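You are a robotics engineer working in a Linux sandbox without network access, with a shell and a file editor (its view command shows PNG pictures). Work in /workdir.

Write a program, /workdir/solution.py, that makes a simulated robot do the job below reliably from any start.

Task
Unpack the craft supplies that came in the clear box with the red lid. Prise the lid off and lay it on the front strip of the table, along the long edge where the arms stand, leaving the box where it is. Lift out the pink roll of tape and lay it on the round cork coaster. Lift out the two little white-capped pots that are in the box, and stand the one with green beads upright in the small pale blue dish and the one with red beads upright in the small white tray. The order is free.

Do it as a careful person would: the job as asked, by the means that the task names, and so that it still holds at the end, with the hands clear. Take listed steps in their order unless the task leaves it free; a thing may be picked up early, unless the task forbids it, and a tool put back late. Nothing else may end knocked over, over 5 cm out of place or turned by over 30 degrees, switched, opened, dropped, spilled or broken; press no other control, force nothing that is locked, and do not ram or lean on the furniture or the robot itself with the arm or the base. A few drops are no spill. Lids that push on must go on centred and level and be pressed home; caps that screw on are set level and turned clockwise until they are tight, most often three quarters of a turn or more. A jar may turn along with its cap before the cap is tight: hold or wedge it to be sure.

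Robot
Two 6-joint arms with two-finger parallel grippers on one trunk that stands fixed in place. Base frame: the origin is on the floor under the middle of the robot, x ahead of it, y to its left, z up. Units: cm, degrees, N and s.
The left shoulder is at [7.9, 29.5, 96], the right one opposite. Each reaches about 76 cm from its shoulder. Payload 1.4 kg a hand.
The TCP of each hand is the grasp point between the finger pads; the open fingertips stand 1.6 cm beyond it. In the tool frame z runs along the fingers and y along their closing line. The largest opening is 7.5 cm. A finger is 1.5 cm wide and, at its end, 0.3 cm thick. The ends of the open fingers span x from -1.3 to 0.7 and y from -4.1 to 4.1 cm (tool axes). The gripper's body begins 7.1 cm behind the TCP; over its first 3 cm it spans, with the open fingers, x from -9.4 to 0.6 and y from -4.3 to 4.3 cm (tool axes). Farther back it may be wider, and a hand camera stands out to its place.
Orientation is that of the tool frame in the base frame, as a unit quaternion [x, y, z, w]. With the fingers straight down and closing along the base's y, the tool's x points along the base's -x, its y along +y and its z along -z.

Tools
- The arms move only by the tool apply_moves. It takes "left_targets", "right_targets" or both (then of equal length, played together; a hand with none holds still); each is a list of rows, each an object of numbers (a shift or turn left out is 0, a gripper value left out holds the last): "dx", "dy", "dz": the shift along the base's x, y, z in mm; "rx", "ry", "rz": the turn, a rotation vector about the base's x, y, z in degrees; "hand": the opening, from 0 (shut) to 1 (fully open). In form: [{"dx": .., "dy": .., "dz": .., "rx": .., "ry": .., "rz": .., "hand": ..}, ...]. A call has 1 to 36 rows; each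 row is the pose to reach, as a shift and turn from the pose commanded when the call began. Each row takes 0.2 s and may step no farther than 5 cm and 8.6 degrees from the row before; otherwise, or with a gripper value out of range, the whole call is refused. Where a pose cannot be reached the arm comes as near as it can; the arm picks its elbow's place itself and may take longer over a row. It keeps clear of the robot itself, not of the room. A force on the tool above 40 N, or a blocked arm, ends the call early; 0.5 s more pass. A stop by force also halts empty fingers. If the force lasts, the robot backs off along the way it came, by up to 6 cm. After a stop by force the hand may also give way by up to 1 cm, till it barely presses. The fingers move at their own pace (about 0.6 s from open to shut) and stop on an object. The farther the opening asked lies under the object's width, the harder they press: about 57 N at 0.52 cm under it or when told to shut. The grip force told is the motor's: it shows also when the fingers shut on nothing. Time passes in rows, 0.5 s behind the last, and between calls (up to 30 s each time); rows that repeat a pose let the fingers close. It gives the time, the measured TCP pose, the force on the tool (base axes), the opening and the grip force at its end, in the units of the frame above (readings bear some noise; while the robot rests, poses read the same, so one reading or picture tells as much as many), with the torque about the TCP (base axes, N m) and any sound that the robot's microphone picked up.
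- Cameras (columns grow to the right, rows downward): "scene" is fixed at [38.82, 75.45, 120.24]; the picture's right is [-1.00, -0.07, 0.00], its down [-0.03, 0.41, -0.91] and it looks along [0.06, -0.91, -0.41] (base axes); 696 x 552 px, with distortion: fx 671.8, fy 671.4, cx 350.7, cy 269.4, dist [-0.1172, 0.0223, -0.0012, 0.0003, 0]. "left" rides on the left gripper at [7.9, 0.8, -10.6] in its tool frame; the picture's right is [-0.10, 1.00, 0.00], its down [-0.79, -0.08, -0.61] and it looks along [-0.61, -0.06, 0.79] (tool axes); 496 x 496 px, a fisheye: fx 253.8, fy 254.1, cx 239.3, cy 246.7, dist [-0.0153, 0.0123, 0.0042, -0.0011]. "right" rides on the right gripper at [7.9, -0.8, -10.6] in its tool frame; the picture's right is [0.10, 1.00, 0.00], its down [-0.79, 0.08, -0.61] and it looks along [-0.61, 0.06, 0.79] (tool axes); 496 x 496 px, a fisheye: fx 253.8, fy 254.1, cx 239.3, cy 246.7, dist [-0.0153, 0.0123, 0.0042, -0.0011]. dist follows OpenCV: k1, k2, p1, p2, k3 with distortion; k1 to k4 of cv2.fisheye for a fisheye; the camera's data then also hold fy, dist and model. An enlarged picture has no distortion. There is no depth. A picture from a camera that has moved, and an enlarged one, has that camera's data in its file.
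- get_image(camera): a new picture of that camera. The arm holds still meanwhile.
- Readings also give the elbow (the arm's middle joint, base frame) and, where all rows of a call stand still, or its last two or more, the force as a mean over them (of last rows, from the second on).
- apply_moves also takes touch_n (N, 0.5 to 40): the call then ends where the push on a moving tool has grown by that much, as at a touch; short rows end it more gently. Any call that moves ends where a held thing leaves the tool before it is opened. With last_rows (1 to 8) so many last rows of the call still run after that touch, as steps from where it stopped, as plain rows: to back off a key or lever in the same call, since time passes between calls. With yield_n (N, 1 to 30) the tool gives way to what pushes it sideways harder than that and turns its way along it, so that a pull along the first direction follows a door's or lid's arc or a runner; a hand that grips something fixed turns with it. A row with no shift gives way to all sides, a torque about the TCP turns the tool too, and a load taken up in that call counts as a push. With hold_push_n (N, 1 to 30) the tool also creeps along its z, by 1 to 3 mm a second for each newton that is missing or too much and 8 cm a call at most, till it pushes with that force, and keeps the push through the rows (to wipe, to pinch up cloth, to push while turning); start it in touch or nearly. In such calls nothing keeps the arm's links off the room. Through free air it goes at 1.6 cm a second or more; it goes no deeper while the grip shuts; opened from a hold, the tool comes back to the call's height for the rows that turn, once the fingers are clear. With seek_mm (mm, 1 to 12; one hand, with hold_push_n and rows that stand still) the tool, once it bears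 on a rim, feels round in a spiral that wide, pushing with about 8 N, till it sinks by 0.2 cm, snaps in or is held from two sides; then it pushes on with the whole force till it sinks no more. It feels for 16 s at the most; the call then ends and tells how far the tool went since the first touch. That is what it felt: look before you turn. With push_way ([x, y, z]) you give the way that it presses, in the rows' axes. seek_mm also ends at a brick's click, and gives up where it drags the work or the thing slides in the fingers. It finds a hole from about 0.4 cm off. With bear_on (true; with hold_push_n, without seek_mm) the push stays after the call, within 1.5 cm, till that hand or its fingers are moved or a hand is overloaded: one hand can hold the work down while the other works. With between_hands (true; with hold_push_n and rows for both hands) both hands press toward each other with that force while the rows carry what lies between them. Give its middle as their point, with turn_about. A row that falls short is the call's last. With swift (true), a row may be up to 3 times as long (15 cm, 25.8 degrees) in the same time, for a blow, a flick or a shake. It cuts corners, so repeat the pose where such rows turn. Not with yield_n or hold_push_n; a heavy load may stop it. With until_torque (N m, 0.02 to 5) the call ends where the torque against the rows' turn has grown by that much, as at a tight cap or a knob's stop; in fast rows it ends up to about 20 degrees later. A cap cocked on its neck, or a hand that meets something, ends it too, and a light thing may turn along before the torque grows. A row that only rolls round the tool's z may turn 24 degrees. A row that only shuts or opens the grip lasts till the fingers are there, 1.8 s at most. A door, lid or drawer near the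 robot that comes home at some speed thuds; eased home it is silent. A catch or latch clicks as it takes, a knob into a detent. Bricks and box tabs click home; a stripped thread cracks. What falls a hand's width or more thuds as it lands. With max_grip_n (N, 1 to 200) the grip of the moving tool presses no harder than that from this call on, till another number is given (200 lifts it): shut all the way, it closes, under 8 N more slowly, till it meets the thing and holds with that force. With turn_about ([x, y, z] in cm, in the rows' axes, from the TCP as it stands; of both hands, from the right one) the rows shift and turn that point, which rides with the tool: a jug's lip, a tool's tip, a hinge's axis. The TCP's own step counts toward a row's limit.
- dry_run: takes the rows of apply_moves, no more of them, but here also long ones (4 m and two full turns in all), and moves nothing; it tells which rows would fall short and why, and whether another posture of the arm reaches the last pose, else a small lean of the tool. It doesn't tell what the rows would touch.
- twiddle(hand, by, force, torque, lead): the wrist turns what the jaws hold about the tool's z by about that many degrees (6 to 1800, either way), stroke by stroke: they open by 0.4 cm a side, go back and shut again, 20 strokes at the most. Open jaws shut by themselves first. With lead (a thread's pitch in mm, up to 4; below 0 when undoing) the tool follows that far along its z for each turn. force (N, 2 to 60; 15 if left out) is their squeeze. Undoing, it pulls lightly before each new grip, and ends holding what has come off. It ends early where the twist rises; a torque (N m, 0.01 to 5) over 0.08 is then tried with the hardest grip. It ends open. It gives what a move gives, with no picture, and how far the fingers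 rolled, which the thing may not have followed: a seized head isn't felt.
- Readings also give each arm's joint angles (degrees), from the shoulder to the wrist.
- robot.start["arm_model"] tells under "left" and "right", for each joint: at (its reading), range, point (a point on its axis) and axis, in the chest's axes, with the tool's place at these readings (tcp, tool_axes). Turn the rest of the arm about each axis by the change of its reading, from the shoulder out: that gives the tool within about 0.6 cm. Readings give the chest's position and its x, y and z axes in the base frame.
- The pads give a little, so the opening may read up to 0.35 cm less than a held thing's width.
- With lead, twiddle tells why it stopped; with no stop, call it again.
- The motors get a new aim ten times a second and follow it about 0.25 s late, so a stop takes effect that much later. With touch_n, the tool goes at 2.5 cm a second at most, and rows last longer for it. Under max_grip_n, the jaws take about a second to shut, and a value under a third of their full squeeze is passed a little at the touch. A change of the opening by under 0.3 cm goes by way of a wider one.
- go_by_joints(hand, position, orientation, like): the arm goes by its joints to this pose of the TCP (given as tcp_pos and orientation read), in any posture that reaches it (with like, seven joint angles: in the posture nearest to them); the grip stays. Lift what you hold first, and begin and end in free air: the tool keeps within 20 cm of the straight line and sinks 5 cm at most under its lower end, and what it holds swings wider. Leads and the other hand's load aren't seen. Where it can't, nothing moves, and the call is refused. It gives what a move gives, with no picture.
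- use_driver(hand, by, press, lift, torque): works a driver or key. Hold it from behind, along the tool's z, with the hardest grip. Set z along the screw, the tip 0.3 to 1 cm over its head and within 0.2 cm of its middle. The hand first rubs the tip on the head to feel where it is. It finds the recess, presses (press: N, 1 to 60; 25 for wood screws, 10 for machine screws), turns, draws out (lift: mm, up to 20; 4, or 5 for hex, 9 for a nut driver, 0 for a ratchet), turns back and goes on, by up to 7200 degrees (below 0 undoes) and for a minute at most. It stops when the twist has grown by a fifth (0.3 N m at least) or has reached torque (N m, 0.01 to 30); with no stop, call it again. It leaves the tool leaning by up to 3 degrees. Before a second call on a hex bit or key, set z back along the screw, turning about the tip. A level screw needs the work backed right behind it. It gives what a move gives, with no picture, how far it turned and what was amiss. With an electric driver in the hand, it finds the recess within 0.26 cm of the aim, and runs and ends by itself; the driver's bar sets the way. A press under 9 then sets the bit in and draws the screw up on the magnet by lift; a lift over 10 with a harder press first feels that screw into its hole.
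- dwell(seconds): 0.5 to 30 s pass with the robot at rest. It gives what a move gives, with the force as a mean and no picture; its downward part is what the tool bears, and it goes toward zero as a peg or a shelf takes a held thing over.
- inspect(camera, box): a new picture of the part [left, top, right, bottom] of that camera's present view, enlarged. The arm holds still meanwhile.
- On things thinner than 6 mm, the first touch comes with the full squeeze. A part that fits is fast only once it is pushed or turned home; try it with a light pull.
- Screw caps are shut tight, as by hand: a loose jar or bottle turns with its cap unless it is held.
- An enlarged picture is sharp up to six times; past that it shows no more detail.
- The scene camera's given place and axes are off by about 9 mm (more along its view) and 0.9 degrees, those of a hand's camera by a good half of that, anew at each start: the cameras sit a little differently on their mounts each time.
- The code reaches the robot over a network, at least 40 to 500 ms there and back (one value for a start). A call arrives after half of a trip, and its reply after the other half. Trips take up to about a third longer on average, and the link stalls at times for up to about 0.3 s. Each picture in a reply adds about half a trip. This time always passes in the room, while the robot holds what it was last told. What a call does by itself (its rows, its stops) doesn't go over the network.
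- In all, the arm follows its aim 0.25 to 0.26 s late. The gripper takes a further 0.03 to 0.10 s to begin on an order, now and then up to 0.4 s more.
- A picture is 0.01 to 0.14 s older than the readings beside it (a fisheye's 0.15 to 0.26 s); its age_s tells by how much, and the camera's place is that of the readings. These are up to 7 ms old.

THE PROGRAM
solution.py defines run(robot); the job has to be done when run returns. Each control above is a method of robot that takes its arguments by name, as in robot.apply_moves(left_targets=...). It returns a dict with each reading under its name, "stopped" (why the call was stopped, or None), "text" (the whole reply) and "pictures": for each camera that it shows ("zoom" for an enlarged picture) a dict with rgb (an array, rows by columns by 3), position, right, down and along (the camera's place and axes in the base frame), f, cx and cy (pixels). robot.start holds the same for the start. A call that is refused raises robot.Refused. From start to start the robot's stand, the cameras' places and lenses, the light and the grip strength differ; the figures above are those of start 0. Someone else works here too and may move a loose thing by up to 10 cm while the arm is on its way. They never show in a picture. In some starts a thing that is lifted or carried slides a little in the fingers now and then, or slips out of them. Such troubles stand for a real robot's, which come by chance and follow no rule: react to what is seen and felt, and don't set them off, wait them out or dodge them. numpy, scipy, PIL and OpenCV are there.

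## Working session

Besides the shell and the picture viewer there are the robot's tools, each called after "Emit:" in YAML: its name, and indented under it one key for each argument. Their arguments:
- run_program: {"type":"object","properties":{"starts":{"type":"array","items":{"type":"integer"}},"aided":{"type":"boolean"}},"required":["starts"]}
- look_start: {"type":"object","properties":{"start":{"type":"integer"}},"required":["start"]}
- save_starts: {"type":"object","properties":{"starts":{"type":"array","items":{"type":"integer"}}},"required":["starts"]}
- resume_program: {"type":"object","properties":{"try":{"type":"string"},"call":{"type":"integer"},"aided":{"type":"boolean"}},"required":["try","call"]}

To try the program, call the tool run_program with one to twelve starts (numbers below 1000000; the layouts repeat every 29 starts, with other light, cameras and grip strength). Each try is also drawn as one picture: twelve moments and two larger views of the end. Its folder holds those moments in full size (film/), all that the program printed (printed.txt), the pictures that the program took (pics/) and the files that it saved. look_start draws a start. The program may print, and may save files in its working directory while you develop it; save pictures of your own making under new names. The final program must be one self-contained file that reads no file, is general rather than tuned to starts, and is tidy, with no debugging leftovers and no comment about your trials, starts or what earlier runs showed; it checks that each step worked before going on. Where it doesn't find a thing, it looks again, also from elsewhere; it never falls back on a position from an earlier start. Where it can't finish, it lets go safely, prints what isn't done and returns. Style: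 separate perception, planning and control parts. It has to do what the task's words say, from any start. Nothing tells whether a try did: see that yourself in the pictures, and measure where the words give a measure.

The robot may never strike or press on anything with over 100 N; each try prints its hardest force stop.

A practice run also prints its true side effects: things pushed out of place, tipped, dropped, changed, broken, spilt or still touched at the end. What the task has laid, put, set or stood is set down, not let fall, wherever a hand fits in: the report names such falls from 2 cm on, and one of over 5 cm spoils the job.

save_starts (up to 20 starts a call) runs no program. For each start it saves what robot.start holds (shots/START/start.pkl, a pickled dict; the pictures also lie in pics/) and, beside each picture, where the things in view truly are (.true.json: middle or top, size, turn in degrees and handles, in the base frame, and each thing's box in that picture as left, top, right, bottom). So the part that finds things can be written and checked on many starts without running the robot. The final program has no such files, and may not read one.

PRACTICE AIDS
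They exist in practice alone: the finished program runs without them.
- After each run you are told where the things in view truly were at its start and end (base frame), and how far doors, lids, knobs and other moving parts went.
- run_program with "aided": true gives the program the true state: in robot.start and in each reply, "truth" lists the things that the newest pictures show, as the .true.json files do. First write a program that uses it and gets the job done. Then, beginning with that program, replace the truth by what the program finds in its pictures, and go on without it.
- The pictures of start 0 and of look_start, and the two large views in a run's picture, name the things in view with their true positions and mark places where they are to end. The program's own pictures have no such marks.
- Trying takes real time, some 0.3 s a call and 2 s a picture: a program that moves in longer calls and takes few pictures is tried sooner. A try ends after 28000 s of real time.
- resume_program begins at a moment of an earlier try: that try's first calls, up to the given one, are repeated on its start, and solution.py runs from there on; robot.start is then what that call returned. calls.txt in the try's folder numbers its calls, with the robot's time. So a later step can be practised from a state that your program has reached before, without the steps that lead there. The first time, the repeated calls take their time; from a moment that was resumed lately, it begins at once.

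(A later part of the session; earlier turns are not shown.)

View /tmp/m0.png

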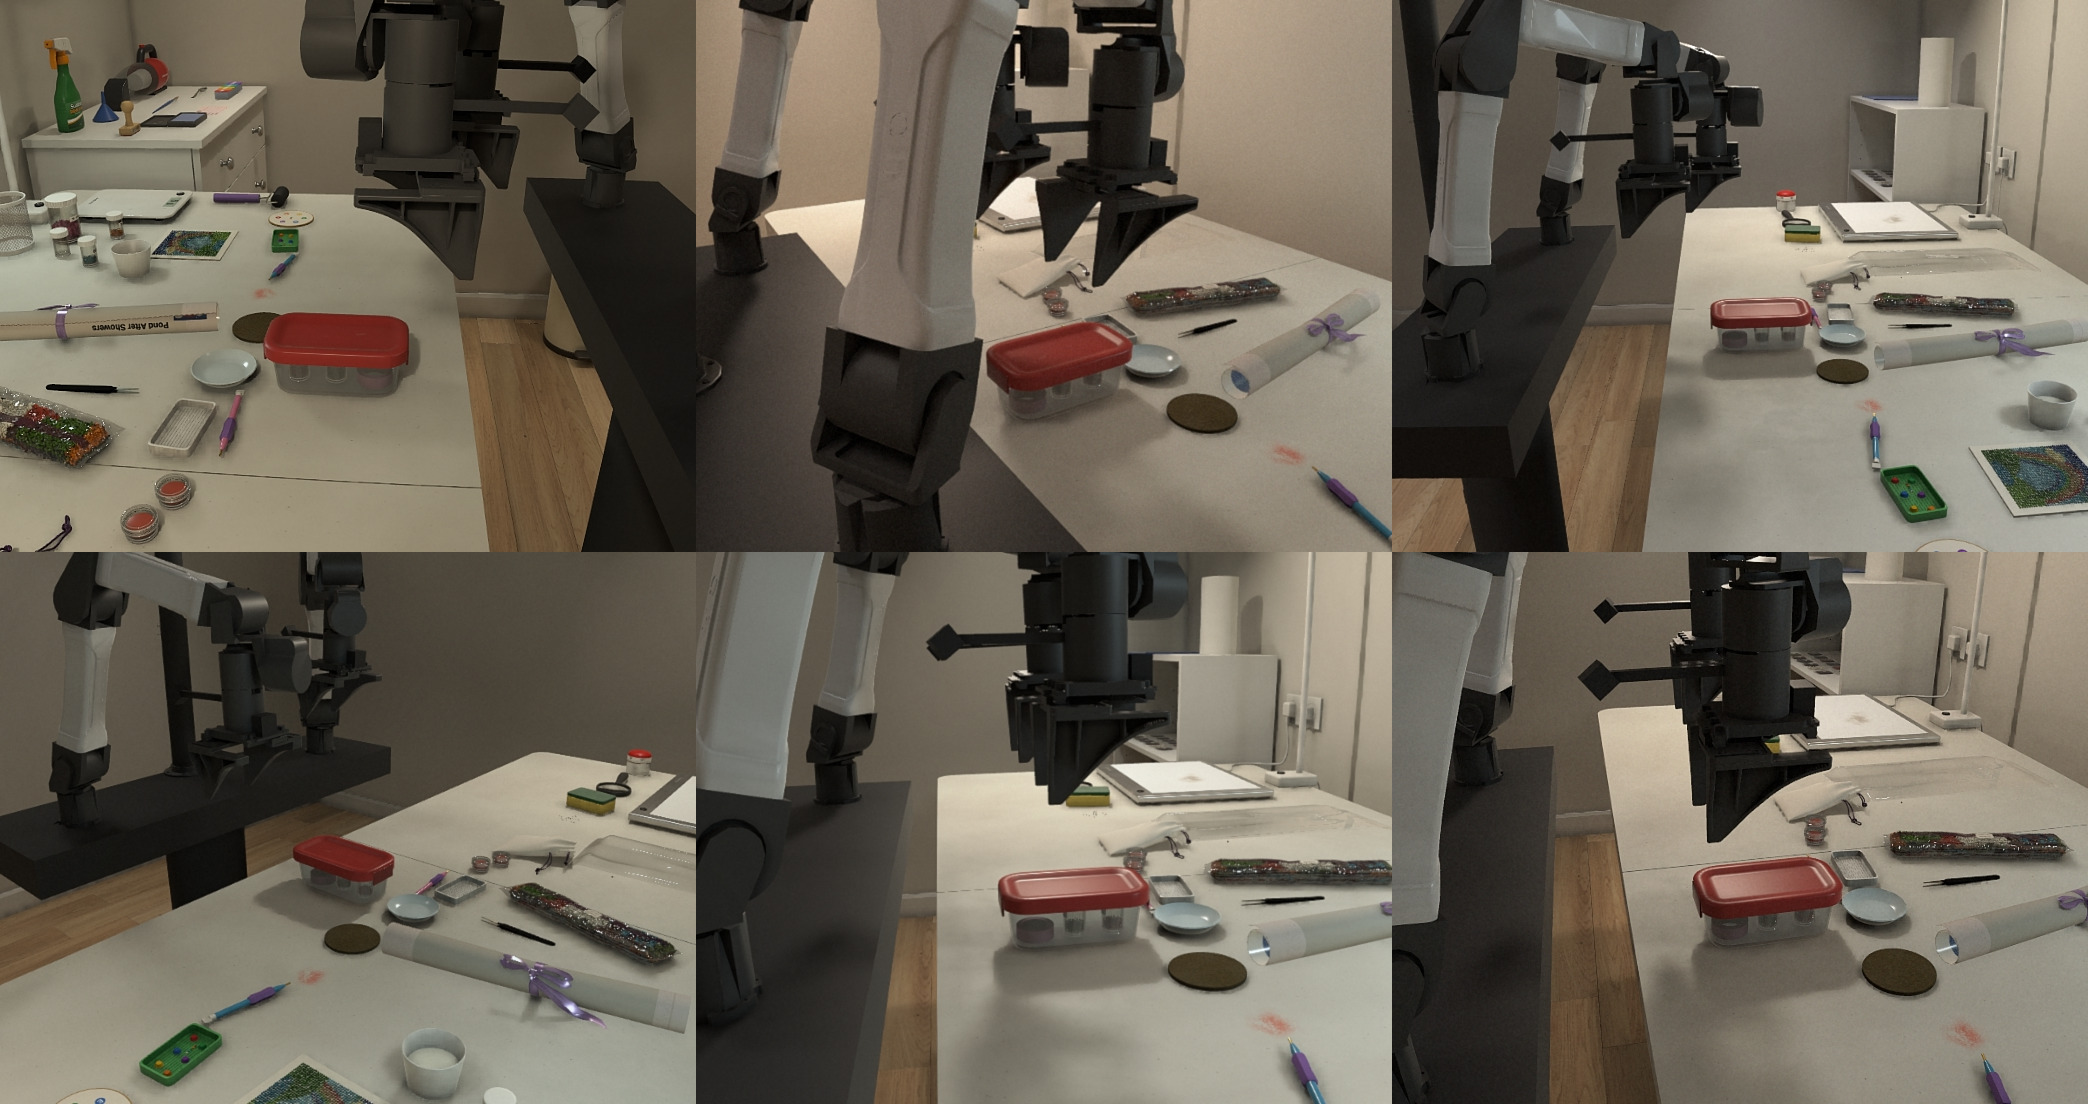

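View /tmp/m6.png

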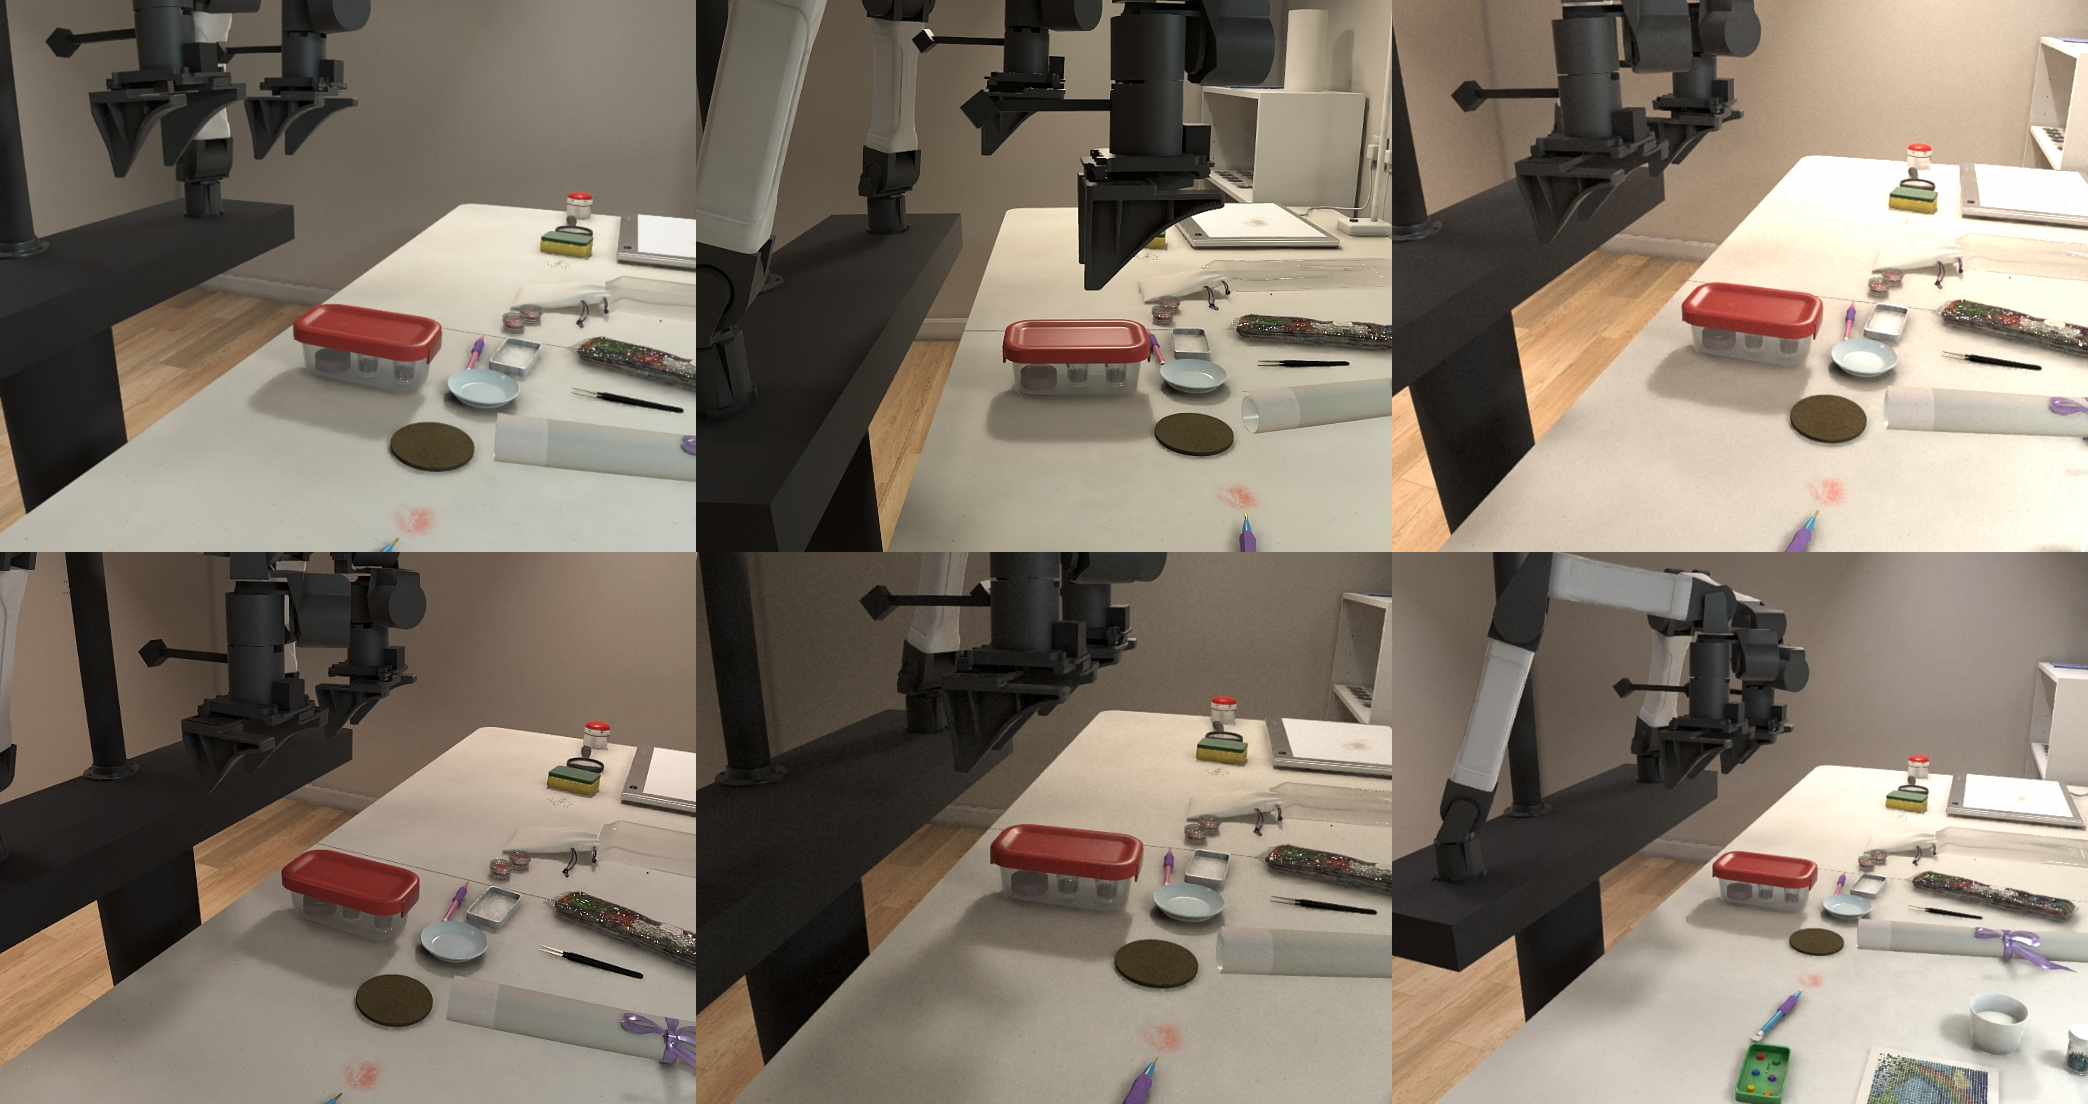

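```bash
cd /workdir; cat > solution.py <<'E'
import numpy as np, pickle
def run(robot):
    T={t['name']:t for t in robot.start['truth']['things']} if isinstance(robot.start['truth'],dict) and 'things' in robot.start['truth'] else None
    print(type(robot.start['truth']), str(robot.start['truth'])[:1500])
    print([m for m in dir(robot) if not m.startswith('_')])
    p=robot.start['pictures']['scene']
    def proj(P):
        d=np.array(P)-p['position']
        return p['cx']+p['f']*d@p['right']/(d@p['along']), p['cy']+p['f']*d@p['down']/(d@p['along'])
    tr=robot.start['truth']
    if isinstance(tr,dict):
        tr=tr.get('things') or sum([v if isinstance(v,list) else v['things'] for v in tr.values()],[])
    b=[t for t in tr if t['name']=='food box'][0]['centre']
    u,v=proj(b)
    r=robot.inspect(camera='scene',box=[int(u-85),int(v-60),int(u+85),int(v+60)])
    print(r['text'], {k:(x if k!='rgb' else x.shape) for k,x in r['pictures']['zoom'].items()})
    for dx in (-7,7):
        u,v=proj(np.array(b)+[dx,0,1])
        r=robot.inspect(camera='scene',box=[int(u-40),int(v-35),int(u+40),int(v+35)])
E
```

```text
(no output)
```

Emit:
run_program:
  starts: [0,14]
  aided: true

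```text
start 0: the program ran to its end; ended at 1 s after 3 calls; force stops 0; side effects: none; picture: runs/003_start0/film.png
truly, at the start (base frame, cm): food box middle [46.0, 7.0, 77.0], turned 0.0 degrees; roll of washi tape middle [41.5, 7.0, 75.1], turned -90.0 degrees; round cork coaster middle [58.0, -5.0, 74.2], turned -90.0 degrees; pot of green drills middle [46.2, 7.0, 76.6], turned -90.0 degrees; small glazed dish middle [60.2, 7.2, 74.8], turned -90.0 degrees; pot of red drills middle [50.8, 7.0, 76.6], turned -90.0 degrees; white drill tray middle [62.0, 18.5, 74.5], turned -96.0 degrees; lid middle [46.0, 7.0, 79.9], turned 0.0 degrees; pink drill pen middle [57.0, 17.5, 74.6], turned -87.0 degrees; multi-placer of the pink drill pen middle [57.3, 11.5, 74.4], turned -87.0 degrees; lid of the clear wax pot middle [59.8, 29.0, 75.4], turned -90.0 degrees; piece of pink wax middle [59.8, 29.0, 74.8], turned -40.0 degrees; clear wax pot middle [59.8, 29.0, 74.7], turned -90.0 degrees; lid of the clear wax pot middle [61.5, 33.5, 75.4], turned -90.0 degrees; piece of pink wax middle [61.5, 33.5, 74.8], turned -65.0 degrees; clear wax pot middle [61.5, 33.5, 74.7], turned -90.0 degrees
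truly, at the end (base frame, cm): food box middle [46.0, 7.0, 77.0], turned 0.0 degrees; roll of washi tape middle [41.5, 7.0, 75.1], turned -90.0 degrees; round cork coaster middle [58.0, -5.0, 74.2], turned -90.0 degrees; pot of green drills middle [46.2, 7.0, 76.6], turned -90.0 degrees; small glazed dish middle [60.2, 7.2, 74.8], turned -90.0 degrees; pot of red drills middle [50.8, 7.0, 76.6], turned -90.0 degrees; white drill tray middle [62.0, 18.5, 74.5], turned -96.0 degrees; lid middle [46.0, 7.0, 79.9], turned 0.0 degrees; pink drill pen middle [57.0, 17.5, 74.6], turned -87.0 degrees; multi-placer of the pink drill pen middle [57.3, 11.5, 74.4], turned -87.0 degrees; lid of the clear wax pot middle [59.8, 29.0, 75.4], turned -90.0 degrees; piece of pink wax middle [59.8, 29.0, 74.8], turned -40.0 degrees; clear wax pot middle [59.8, 29.0, 74.7], turned -90.0 degrees; lid of the clear wax pot middle [61.5, 33.5, 75.4], turned -90.0 degrees; piece of pink wax middle [61.5, 33.5, 74.8], turned -65.0 degrees; clear wax pot middle [61.5, 33.5, 74.7], turned -90.0 degrees
<class 'list'> [{'name': 'food box', 'centre': [46.0, 7.0, 77.0], 'size': [16.2, 9.0, 6.1], 'yaw': 0.0, 'tilt': 0, 'foot_top_z': [74.0, 80.1]}, {'name': 'roll of washi tape', 'centre': [41.5, 7.0, 75.1], 'size': [4.4, 4.2, 1.5], 'yaw': -90.0, 'tilt': 0, 'foot_top_z': [74.4, 75.9]}, {'name': 'round cork coaster', 'centre': [58.0, -5.0, 74.2], 'size': [8.2, 8.2, 0.5], 'yaw': -90.0, 'tilt': 0, 'foot_top_z': [74.0, 74.5]}, {'name': 'pot of green drills', 'centre': [46.2, 7.0, 76.6], 'size': [2.7, 2.7, 4.5], 'yaw': -90.0, 'tilt': 0, 'foot_top_z': [74.4, 78.9]}, {'name': 'small glazed dish', 'centre': [60.2, 7.2, 74.8], 'size': [8.2, 8.0, 1.6], 'yaw': -90.0, 'tilt': 0, 'foot_top_z': [74.0, 75.6]}, {'name':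 'pot of red drills', 'centre': [50.8, 7.0, 76.6], 'size': [2.7, 2.7, 4.5], 'yaw': -90.0, 'tilt': 0, 'foot_top_z': [74.4, 78.9]}, {'name': 'white drill tray', 'centre': [62.0, 18.5, 74.5], 'size': [8.8, 4.8, 1.1], 'yaw': -96.0, 'tilt': 0, 'foot_top_z': [74.0, 75.1]}, {'name': 'lid', 'centre': [46.0, 7.0, 79.9], 'size': [17.0, 9.8, 1.7], 'yaw': 0.0, 'tilt': 0, 'foot_top_z': [79.1, 80.8]}, {'name': 'pink drill pen', 'centre': [57.0, 17.5, 74.6], 'size': [11.4, 1.4, 1.2], 'yaw': -87.0, 'tilt': 2, 'foot_top_z': [73.8, 75.4]}, {'name': 'multi-placer of the pink drill pen', 'centre': [57.3, 11.5, 74.4], 'size': [1.6, 1.0, 0.8], 'yaw': -87.0, 'tilt': 2, 'foot_top_z': [74.0, 74.8]}, {'name': 'lid of the clear wax pot', 'centre': [59.8, 29.0, 75.4], 'size': [3.4, 3.4, 0.8], 'yaw': -90.0, 'tilt': 0, 'foot
['Refused', 'start']
4.06 times; it has an f, cx and cy of its own {'position': array([ 38.82,  75.45, 120.24]), 'right': array([-0.9976, -0.0697,  0.    ]), 'down': array([-0.0288,  0.4124, -0.9105]), 'along': array([ 0.0635, -0.9083, -0.4134]), 'f': 2725.8, 'cx': 433.1, 'cy': -96.4, 'age_s': 0.1, 'rgb': (549, 696, 3)}

start 14: the program ran to its end; ended at 2 s after 3 calls; force stops 0; side effects: none; picture: runs/003_start14/film.png
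truly, at the start (base frame, cm): food box middle [46.0, 2.0, 77.0], turned 0.0 degrees; roll of washi tape middle [41.5, 2.0, 75.1], turned -90.0 degrees; round cork coaster middle [58.0, -10.0, 74.2], turned -90.0 degrees; pot of green drills middle [46.2, 2.0, 76.6], turned -90.0 degrees; small glazed dish middle [60.2, 2.2, 74.8], turned -90.0 degrees; pot of red drills middle [50.8, 2.0, 76.6], turned -90.0 degrees; white drill tray middle [62.0, 13.5, 74.5], turned -96.0 degrees; lid middle [46.0, 2.0, 79.9], turned 0.0 degrees; pink drill pen middle [57.0, 12.5, 74.6], turned -87.0 degrees; lid of the clear wax pot middle [59.8, 24.0, 75.4], turned -90.0 degrees; piece of pink wax middle [59.8, 24.0, 74.8], turned -40.0 degrees; clear wax pot middle [59.8, 24.0, 74.7], turned -90.0 degrees; lid of the clear wax pot middle [61.5, 28.5, 75.4], turned -90.0 degrees; piece of pink wax middle [61.5, 28.5, 74.8], turned -65.0 degrees; clear wax pot middle [61.5, 28.5, 74.7], turned -90.0 degrees; blue drill pen middle [58.5, -30.0, 74.6], turned -102.0 degrees
truly, at the end (base frame, cm): food box middle [46.0, 2.0, 77.0], turned 0.0 degrees; roll of washi tape middle [41.5, 2.0, 75.1], turned -90.0 degrees; round cork coaster middle [58.0, -10.0, 74.2], turned -90.0 degrees; pot of green drills middle [46.2, 2.0, 76.6], turned -90.0 degrees; small glazed dish middle [60.2, 2.2, 74.8], turned -90.0 degrees; pot of red drills middle [50.8, 2.0, 76.6], turned -90.0 degrees; white drill tray middle [62.0, 13.5, 74.5], turned -96.0 degrees; lid middle [46.0, 2.0, 79.9], turned 0.0 degrees; pink drill pen middle [57.0, 12.5, 74.6], turned -87.0 degrees; lid of the clear wax pot middle [59.8, 24.0, 75.4], turned -90.0 degrees; piece of pink wax middle [59.8, 24.0,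 74.8], turned -40.0 degrees; clear wax pot middle [59.8, 24.0, 74.7], turned -90.0 degrees; lid of the clear wax pot middle [61.5, 28.5, 75.4], turned -90.0 degrees; piece of pink wax middle [61.5, 28.5, 74.8], turned -65.0 degrees; clear wax pot middle [61.5, 28.5, 74.7], turned -90.0 degrees; blue drill pen middle [58.5, -30.0, 74.6], turned -102.0 degrees
<class 'list'> [{'name': 'food box', 'centre': [46.0, 2.0, 77.0], 'size': [16.2, 9.0, 6.1], 'yaw': 0.0, 'tilt': 0, 'foot_top_z': [74.0, 80.1]}, {'name': 'roll of washi tape', 'centre': [41.5, 2.0, 75.1], 'size': [4.4, 4.2, 1.5], 'yaw': -90.0, 'tilt': 0, 'foot_top_z': [74.4, 75.9]}, {'name': 'round cork coaster', 'centre': [58.0, -10.0, 74.2], 'size': [8.2, 8.2, 0.5], 'yaw': -90.0, 'tilt': 0, 'foot_top_z': [74.0, 74.5]}, {'name': 'pot of green drills', 'centre': [46.2, 2.0, 76.6], 'size': [2.7, 2.7, 4.5], 'yaw': -90.0, 'tilt': 0, 'foot_top_z': [74.4, 78.9]}, {'name': 'small glazed dish', 'centre': [60.2, 2.2, 74.8], 'size': [8.2, 8.0, 1.6], 'yaw': -90.0, 'tilt': 0, 'foot_top_z': [74.0, 75.6]}, {'name': 'pot of red drills', 'centre': [50.8, 2.0, 76.6], 'size': [2.7, 2.7, 4.5], 'yaw': -90.0, 'tilt': 0, 'foot_top_z': [74.4, 78.9]}, {'name': 'white drill tray', 'centre': [62.0, 13.5, 74.5], 'size': [8.8, 4.8, 1.1], 'yaw': -96.0, 'tilt': 0, 'foot_top_z': [74.0, 75.1]}, {'name': 'lid', 'centre': [46.0, 2.0, 79.9], 'size': [17.0, 9.8, 1.7], 'yaw': 0.0, 'tilt': 0, 'foot_top_z': [79.1, 80.8]}, {'name': 'pink drill pen', 'centre': [57.0, 12.5, 74.6], 'size': [11.4, 1.4, 1.2], 'yaw': -87.0, 'tilt': 2, 'foot_top_z': [73.8, 75.4]}, {'name': 'lid of the clear wax pot', 'centre': [59.8, 24.0, 75.4], 'size': [3.4, 3.4, 0.8], 'yaw': -90.0, 'tilt': 0, 'foot_top_z': [75.0, 75.8]}, {'name': 'piece of pink wax', 'centre': [59.8, 24.0, 74.8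], 'size': [2.6, 2.6, 0.7], 'yaw': -40.0, 'tilt': 0, 'foot_top_z': [74.4, 
['Refused', 'start']
4.06 times; it has an f, cx and cy of its own {'position': array([ 99.41, -43.88, 106.68]), 'right': array([0.6723, 0.7403, 0.    ]), 'down': array([ 0.2013, -0.1828, -0.9623]), 'along': array([-0.7124,  0.6469, -0.2719]), 'f': 2484.4, 'cx': 412.6, 'cy': -35.2, 'age_s': 0.02, 'rgb': (549, 696, 3)}
```

```bash
cd /workdir; ls -R runs | head -60; cat > /workdir/mont.py <<'E'
import sys,cv2,numpy as np
def mont(files,out,cols=3,scale=1.0,gamma=1.0):
    ims=[cv2.imread(f) if isinstance(f,str) else f for f in files]
    ims=[cv2.resize(i,None,fx=scale,fy=scale,interpolation=cv2.INTER_AREA if scale<1 else cv2.INTER_CUBIC) for i in ims]
    h=max(i.shape[0] for i in ims);w=max(i.shape[1] for i in ims)
    rows=(len(ims)+cols-1)//cols
    M=np.zeros((rows*h,min(cols,len(ims))*w,3),np.uint8)
    for k,i in enumerate(ims):
        if gamma!=1: i=(255*(i/255.)**gamma).astype(np.uint8)
        i=i.copy()
        if isinstance(files[k],str): cv2.putText(i,'/'.join(files[k].split('/')[-3::2]),(3,12),0,0.4,(0,255,255),1)
        M[k//cols*h:k//cols*h+i.shape[0],k%cols*w:k%cols*w+i.shape[1]]=i
    cv2.imwrite(out,M)
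if __name__=='__main__':
    mont(sys.argv[5:],sys.argv[1],int(sys.argv[2]),float(sys.argv[3]),float(sys.argv[4]))
E
python3 mont.py /tmp/m.png 3 0.9 0.7 runs/003_start0/pics/*zoom*.png runs/003_start14/pics/*zoom*.png
```

```text
runs:
003_start0
003_start14

runs/003_start0:
calls.txt
film
film.png
pics
printed.txt
solution.py

runs/003_start0/film:
00_0s.png
01_0s.png
02_0s.png
03_0s.png
04_0s.png
05_0s.png
06_1s.png
07_1s.png
08_1s.png
09_1s.png
10_1s.png
11_1s.png

runs/003_start0/pics:
000_left.json
000_left.png
000_right.json
000_right.png
000_scene.json
000_scene.png
001_zoom.json
001_zoom.png
002_zoom.json
002_zoom.png
003_zoom.json
003_zoom.png

runs/003_start14:
calls.txt
film
film.png
pics
printed.txt
solution.py

runs/003_start14/film:
00_0s.png
01_0s.png
02_0s.png
03_0s.png
04_0s.png
05_0s.png
06_2s.png
07_2s.png
08_2s.png
09_2s.png
10_2s.png
```

View /tmp/m.png

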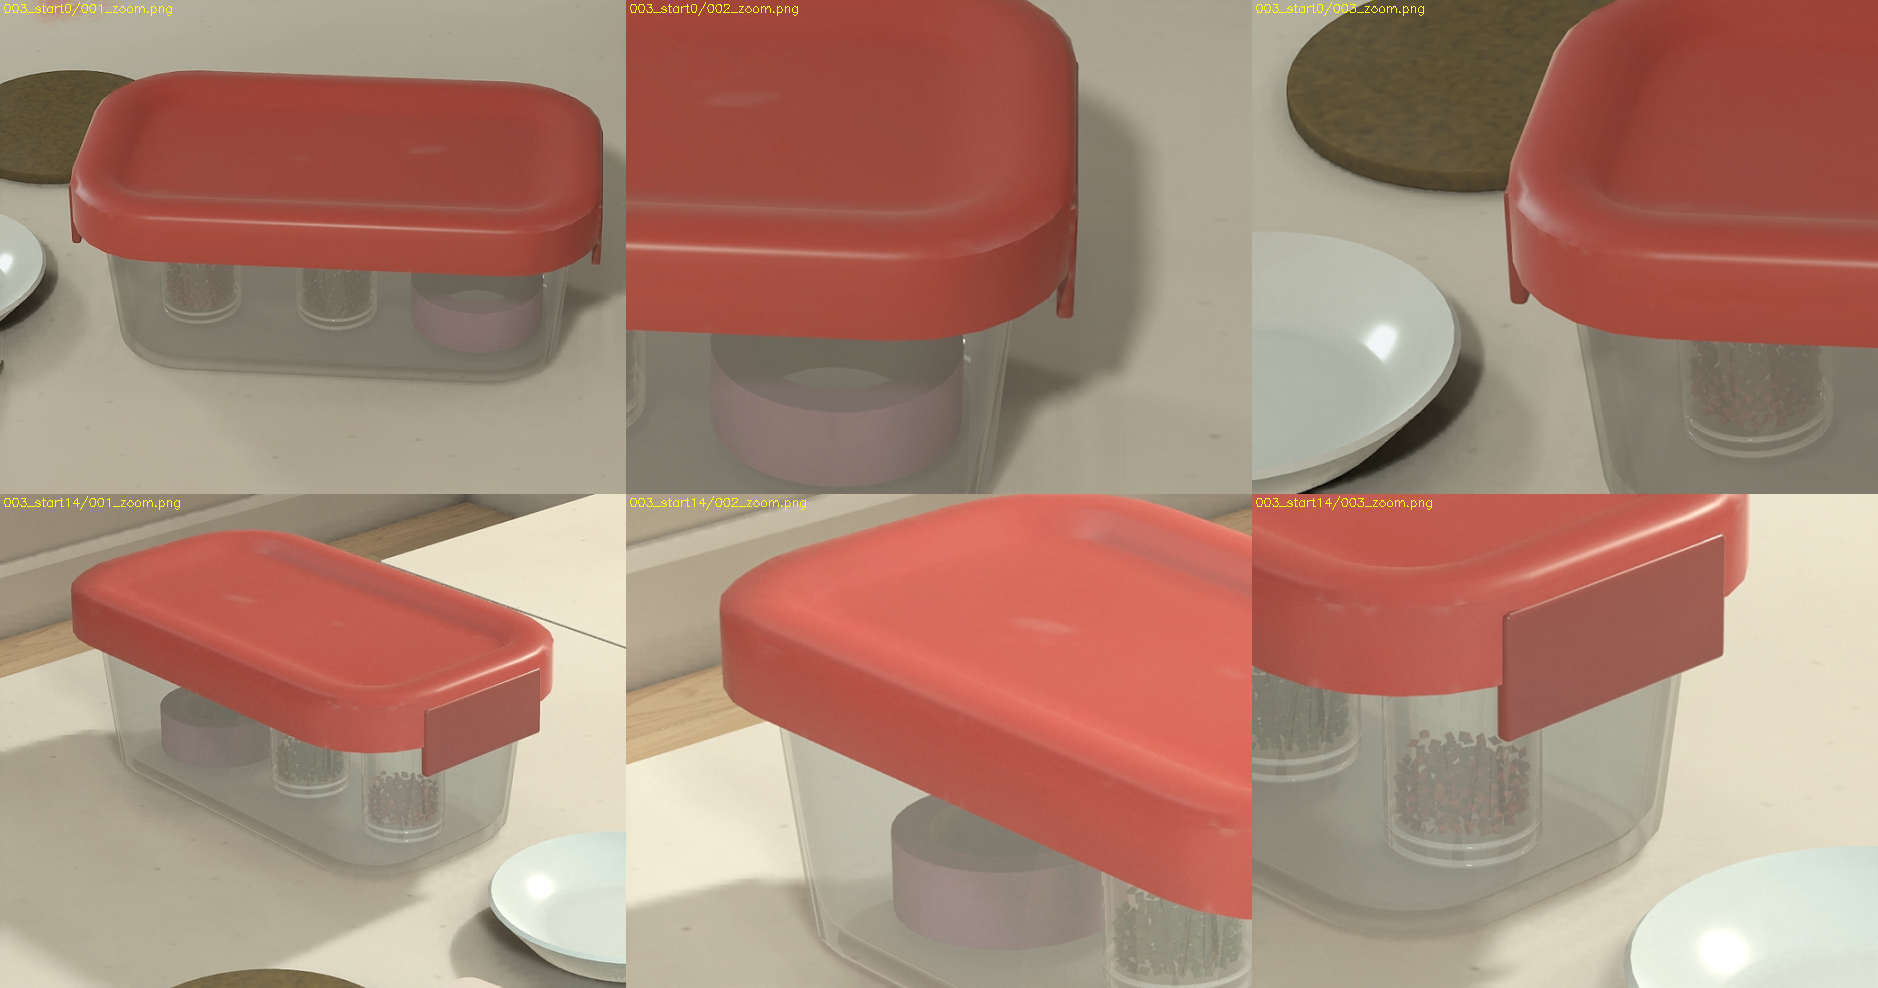

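```bash
cd /workdir; mkdir -p dev; cat > dev/util.py <<'E'
import json,cv2,numpy as np,pickle
from scipy.spatial.transform import Rotation as Rot
def load(path):
    path=path.replace('.png','')
    p=json.load(open(path+'.json'))
    for k in ('position','right','down','along','dist'):
        if k in p:p[k]=np.array(p[k],float)
    p['rgb']=cv2.imread(path+'.png')[:,:,::-1].copy()
    return p
def camR(p):
    R=np.array([p['right'],p['down'],p['along']]).T
    u,_,v=np.linalg.svd(R);return u@v
def projc(p,c):
    c=np.atleast_2d(c)
    fy=p.get('fy',p['f'])
    m=p.get('model')
    if m=='fisheye':
        r=np.hypot(c[:,0],c[:,1])+1e-12;th=np.arctan2(r,c[:,2]);k=p['dist']
        td=th*(1+k[0]*th**2+k[1]*th**4+k[2]*th**6+k[3]*th**8)
        x=c[:,0]/r*td;y=c[:,1]/r*td
    else:
        x=c[:,0]/c[:,2];y=c[:,1]/c[:,2]
        if m=='radial':
            k1,k2,p1,p2,k3=p['dist'];r2=x*x+y*y;s=1+k1*r2+k2*r2**2+k3*r2**3
            x,y=x*s+2*p1*x*y+p2*(r2+2*x*x),y*s+p1*(r2+2*y*y)+2*p2*x*y
    return np.c_[p['cx']+p['f']*x,p['cy']+fy*y]
def proj(p,P):
    return projc(p,(np.atleast_2d(P)-p['position'])@camR(p))
def rrect(a,b,r,z,n=12):
    out=[]
    for k,(sx,sy) in enumerate([(1,1),(-1,1),(-1,-1),(1,-1)]):
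        t=np.linspace(0,np.pi/2,n)+k*np.pi/2
        out.append(np.c_[sx*(a-r)+r*np.cos(t),sy*(b-r)+r*np.sin(t),np.full(n,z)])
    return np.vstack(out)
def draw(im,uv,col,closed=True):
    cv2.polylines(im,[np.round(uv*16).astype(np.int32)],closed,col,1,cv2.LINE_AA,4)
E
cat > /tmp/f.py <<'E'
import sys;sys.path.insert(0,'/workdir/dev')
from util import *
from scipy.optimize import least_squares
from scipy.spatial import ConvexHull
def red(rgb):
    f=rgb.astype(float);return (f[...,0]-np.maximum(f[...,1],f[...,2]))/(f.sum(2)+20)
data=[]
for s,c in ((0,[46,7,0]),(14,[46,2,0])):
    p=load(f'runs/003_start{s}/pics/001_zoom')
    m=(red(p['rgb'])>0.13).astype(np.uint8)
    cs,_=cv2.findContours(m,cv2.RETR_EXTERNAL,cv2.CHAIN_APPROX_NONE)
    data.append((p,np.array(c,float),max(cs,key=cv2.contourArea)[::5,0].astype(float)))
def sd(pts,uv):
    h=ConvexHull(uv);return (pts@h.equations[:,:2].T+h.equations[:,2]).max(1)
def parts(g):
    a,b,r,z0,z1,ins,tw,tz0,tx=g
    body=np.vstack([rrect(a,b,r,z0),rrect(a,b,r,z1),rrect(a-ins,b-ins,r-ins,80.8)])
    tabs=[np.array([[s*x,y,z] for x in (tx,tx-.2) for y in (-tw,tw) for z in (tz0,80.2)]) for s in (1,-1)]
    return [body]+tabs
def res(x):
    o=[]
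    for k,(p,c,pts) in enumerate(data):
        t=x[9+3*k:12+3*k]
        o.append(np.min([sd(pts,proj(p,q+c+t)) for q in parts(x[:9])],0));o.append(t*1.0)
    o.append([(x[1]-4.9)*100])
    return np.concatenate(o)
r=least_squares(res,np.r_[8.4,4.9,2.5,79.2,80.5,.4,2.4,78.7,8.6,np.zeros(6)],loss='soft_l1')
print(r.x.round(2),np.median(abs(r.fun)))
ims=[]
for k,(p,c,pts) in enumerate(data):
    im=cv2.resize((255*(p['rgb'][:,:,::-1]/255.)**.7).astype(np.uint8),None,fx=1.4,fy=1.4);t=r.x[9+3*k:12+3*k]
    g=r.x
    for q,col in ((rrect(g[0],g[1],g[2],g[3]),(0,255,0)),(rrect(7.0,3.5,1.6,74),(255,0,0)),(rrect(7.6,4.0,1.6,79),(255,0,0))):
        draw(im,(proj(p,q+c+t)+.5)*1.4-.5,col)
    ims.append(im)
cv2.imwrite('/tmp/m.png',np.hstack(ims))
E
python3 /tmp/f.py
```

```text
[ 8.54  4.9   3.06 78.88 80.48  0.52  2.47 78.    8.61 -0.63 -1.83 -0.76
 -0.39 -0.09  1.17] 0.6165581026253335
```

View /tmp/m.png

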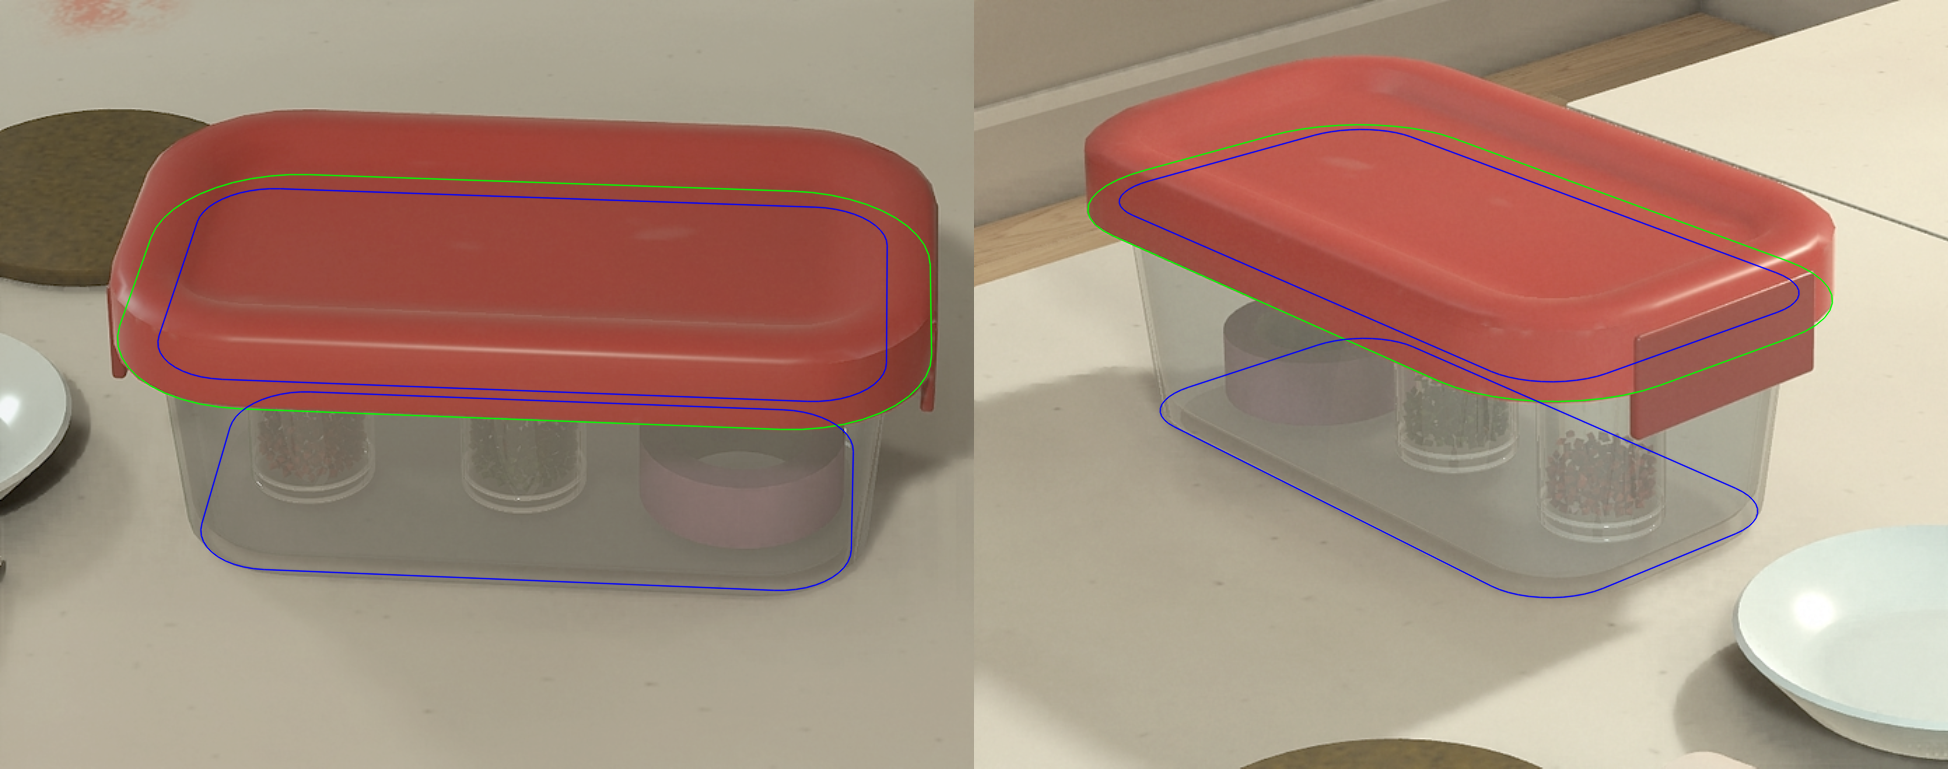

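```bash
cd /workdir; cat > dev/kin.py <<'E'
import numpy as np,pickle
from scipy.spatial.transform import Rotation as Rot
from scipy.optimize import least_squares
class Kin:
    def __init__(s,m,chest=(0,0,96)):
        s.i=[0,1,3,4,5,6]
        s.at=np.array(m['at'])[s.i];s.rng=np.array(m['range'])[s.i]
        s.pt=np.array(m['point'])[s.i]+chest;s.ax=np.array(m['axis'])[s.i]
        s.ax/=np.linalg.norm(s.ax,axis=1)[:,None]
        s.tcp=np.array(m['tcp'])+chest;s.R=Rot.from_matrix(np.array(m['tool_axes']).T).as_matrix()
    def fk(s,q,full=False):
        R=np.eye(3);t=np.zeros(3);pts=[];axs=[]
        for k in range(6):
            pts.append(R@s.pt[k]+t);axs.append(R@s.ax[k])
            Q=Rot.from_rotvec(s.ax[k]*np.radians(q[k]-s.at[k])).as_matrix()
            t=t+R@(s.pt[k]-Q@s.pt[k]);R=R@Q
        if full:return R@s.tcp+t,R@s.R,np.array(pts),np.array(axs)
        return R@s.tcp+t,R@s.R
    def ik(s,p,R,q0=None):
        def f(q):
            a,b=s.fk(q);return np.r_[a-p,10*Rot.from_matrix(b@R.T).as_rotvec()]
        r=least_squares(f,np.clip(s.at if q0 is None else q0,s.rng[:,0]+.1,s.rng[:,1]-.1),bounds=(s.rng[:,0],s.rng[:,1]))
        return r.x,np.linalg.norm(r.fun)
DOWN=np.diag([-1.,1,-1])
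def rot(ax,deg):return Rot.from_euler(ax,deg,degrees=True).as_matrix()
d0=pickle.load(open('/workdir/shots/0/start.pkl','rb'))
K={h:Kin(d0['arm_model'][h]) for h in ('left','right')}
E
cat > /tmp/k.py <<'E'
import sys;sys.path.insert(0,'/workdir/dev')
from kin import *
np.set_printoptions(precision=0,suppress=True,linewidth=200)
for bx,by in ((36,-3),(36,2),(41,-3),(41,2),(46,2),(46,7)):
  print('box',bx,by)
  for h,sg in (('right',1),('left',-1)):
    for th in (0,10,25):
        R=rot('x',sg*(90-th))@DOWN
        q,e=K[h].ik(np.array([bx,by-sg*5.5,79.]),R)
        print('  ',h,'side',th,q,'%.2f'%e,K[h].fk(q,True)[2][3:5].ravel())
  for h in ('right','left'):
    for th in (20,):
        R=rot('y',-(90-th))@DOWN
        q,e=K[h].ik(np.array([bx-6.3,by,75.5]),R)
        print('  ',h,'end',th,q,'%.2f'%e,K[h].fk(q,True)[2][3:5].ravel())
E
python3 /tmp/k.py
```

```text
box 36 -3
   right side 0 [  8.  67. 124. -88.   8.  77.] 0.31 [ 33. -26.  81.  41. -25.  83.]
   right side 10 [  8.  53. 125. -38.  13.  41.] 0.00 [ 36. -26.  88.  43. -24.  84.]
   right side 25 [ 11.  44. 122.  -7.  27.  24.] 0.00 [ 38. -24.  93.  44. -23.  87.]
   left side 0 [ 18.  67. 120. -88.  17.  81.] 0.51 [34. 21. 81. 41. 19. 84.]
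   left side 10 [ 18.  57. 124. -61.  20.  62.] 0.00 [34. 21. 86. 42. 18. 85.]
   left side 25 [ 20.  45. 121. -23.  32.  41.] 0.00 [36. 19. 92. 43. 16. 88.]
   right end 20 [ 70.  42. 143. -47. 152.  44.] 0.00 [14. -8. 91. 17. -0. 88.]
   left end 20 [ 74.  45. 127. -30. 154.  50.] 0.00 [14.  1. 91. 16. -6. 88.]
box 36 2
   right side 0 [ 16.  67. 121. -88.  15.  80.] 0.49 [ 34. -22.  81.  41. -20.  84.]
   right side 10 [ 16.  57. 124. -59.  19.  59.] 0.00 [ 34. -22.  86.  42. -19.  85.]
   right side 25 [ 18.  45. 122. -21.  31.  38.] 0.00 [ 36. -20.  92.  44. -18.  88.]
   left side 0 [ 10.  67. 123. -88.   9.  78.] 0.36 [33. 25. 81. 41. 24. 83.]
   left side 10 [ 10.  54. 125. -44.  14.  46.] 0.00 [35. 25. 87. 43. 23. 85.]
   left side 25 [ 12.  44. 122. -10.  28.  27.] 0.00 [37. 23. 93. 44. 22. 88.]
   right end 20 [ 73.  44. 130. -33. 154.  49.] 0.00 [14. -2. 91. 16.  5. 88.]
   left end 20 [ 71.  42. 140. -44. 153.  45.] 0.00 [14.  7. 91. 17. -1. 88.]
box 41 -3
   right side 0 [  7.  72. 110. -88.   7.  86.] 0.08 [ 38. -26.  80.  46. -25.  83.]
   right side 10 [  7.  57. 110. -23.  12.  37.] 0.00 [ 41. -25.  88.  49. -24.  84.]
   right side 25 [  9.  50. 106.   5.  27.  21.] 0.00 [ 43. -24.  93.  49. -23.  87.]
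   left side 0 [ 15.  73. 106. -88.  15.  89.] 0.07 [38. 21. 79. 46. 19. 83.]
   left side 10 [ 16.  60. 111. -48.  19.  58.] 0.00 [39. 21. 86. 47. 18. 85.]
   left side 25 [ 18.  51. 107. -11.  30.  37.] 0.00 [42. 19. 92. 49. 17. 88.]
   right end 20 [ 62.  45. 139. -57. 146.  32.] 0.00 [18. -8. 90. 22. -1. 88.]
   left end 20 [ 66.  48. 125. -41. 149.  38.] 0.00 [18.  2. 90. 22. -5. 88.]
box 41 2
   right side 0 [ 14.  73. 107. -88.  14.  88.] 0.08 [ 38. -22.  79.  46. -20.  83.]
   right side 10 [ 14.  60. 111. -45.  17.  56.] 0.00 [ 40. -21.  86.  48. -19.  85.]
   right side 25 [ 16.  51. 107.  -9.  29.  34.] 0.00 [ 42. -20.  92.  49. -18.  88.]
   left side 0 [  8.  72. 110. -88.   8.  87.] 0.09 [38. 25. 80. 46. 24. 83.]
   left side 10 [  9.  57. 111. -29.  13.  42.] 0.00 [41. 25. 87. 48. 23. 84.]
   left side 25 [ 11.  50. 107.   2.  27.  24.] 0.00 [43. 23. 93. 49. 22. 87.]
   right end 20 [ 66.  47. 128. -43. 149.  37.] 0.00 [18. -3. 90. 22.  4. 88.]
   left end 20 [ 62.  45. 137. -54. 146.  33.] 0.00 [18.  7. 90. 22. -0. 88.]
box 46 2
   right side 0 [ 13.  77.  93. -79.  13.  90.] 0.00 [ 43. -22.  79.  50. -20.  83.]
   right side 10 [ 13.  64.  96. -32.  16.  53.] 0.00 [ 45. -21.  86.  53. -19.  85.]
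   right side 25 [14. 58. 90.  4. 29. 31.] 0.00 [ 47. -19.  93.  54. -18.  88.]
   left side 0 [  8.  76.  95. -81.   8.  90.] 0.00 [43. 25. 79. 50. 24. 83.]
   left side 10 [  8.  63.  95. -16.  13.  38.] 0.00 [46. 24. 88. 53. 23. 84.]
   left side 25 [ 9. 57. 90. 13. 27. 22.] 0.00 [48. 23. 93. 54. 22. 87.]
   right end 20 [ 59.  50. 122. -47. 143.  29.] 0.00 [22. -3. 90. 27.  4. 89.]
   left end 20 [ 55.  48. 131. -57. 140.  26.] 0.00 [22.  7. 89. 27.  0. 89.]
box 46 7
   right side 0 [ 19.  78.  88. -76.  19.  90.] 0.00 [ 43. -17.  79.  50. -15.  83.]
   right side 10 [ 19.  67.  93. -41.  21.  63.] 0.00 [ 44. -17.  85.  52. -14.  85.]
   right side 25 [20. 59. 88. -4. 32. 41.] 0.00 [ 46. -15.  92.  53. -12.  88.]
   left side 0 [  1.  76.  97. -83.   2.  90.] 0.16 [43. 29. 79. 50. 29. 83.]
   left side 10 [ 1. 65. 85. 22. 10.  8.] 0.00 [49. 29. 89. 54. 29. 82.]
   left side 25 [ 3. 58. 86. 29. 25.  7.] 0.00 [50. 28. 93. 54. 27. 86.]
   right end 20 [ 62.  54. 110. -36. 146.  33.] 0.00 [23.  2. 90. 27.  9. 88.]
   left end 20 [ 50.  47. 141. -69. 136.  22.] 0.00 [21. 12. 89. 27.  6. 89.]
```

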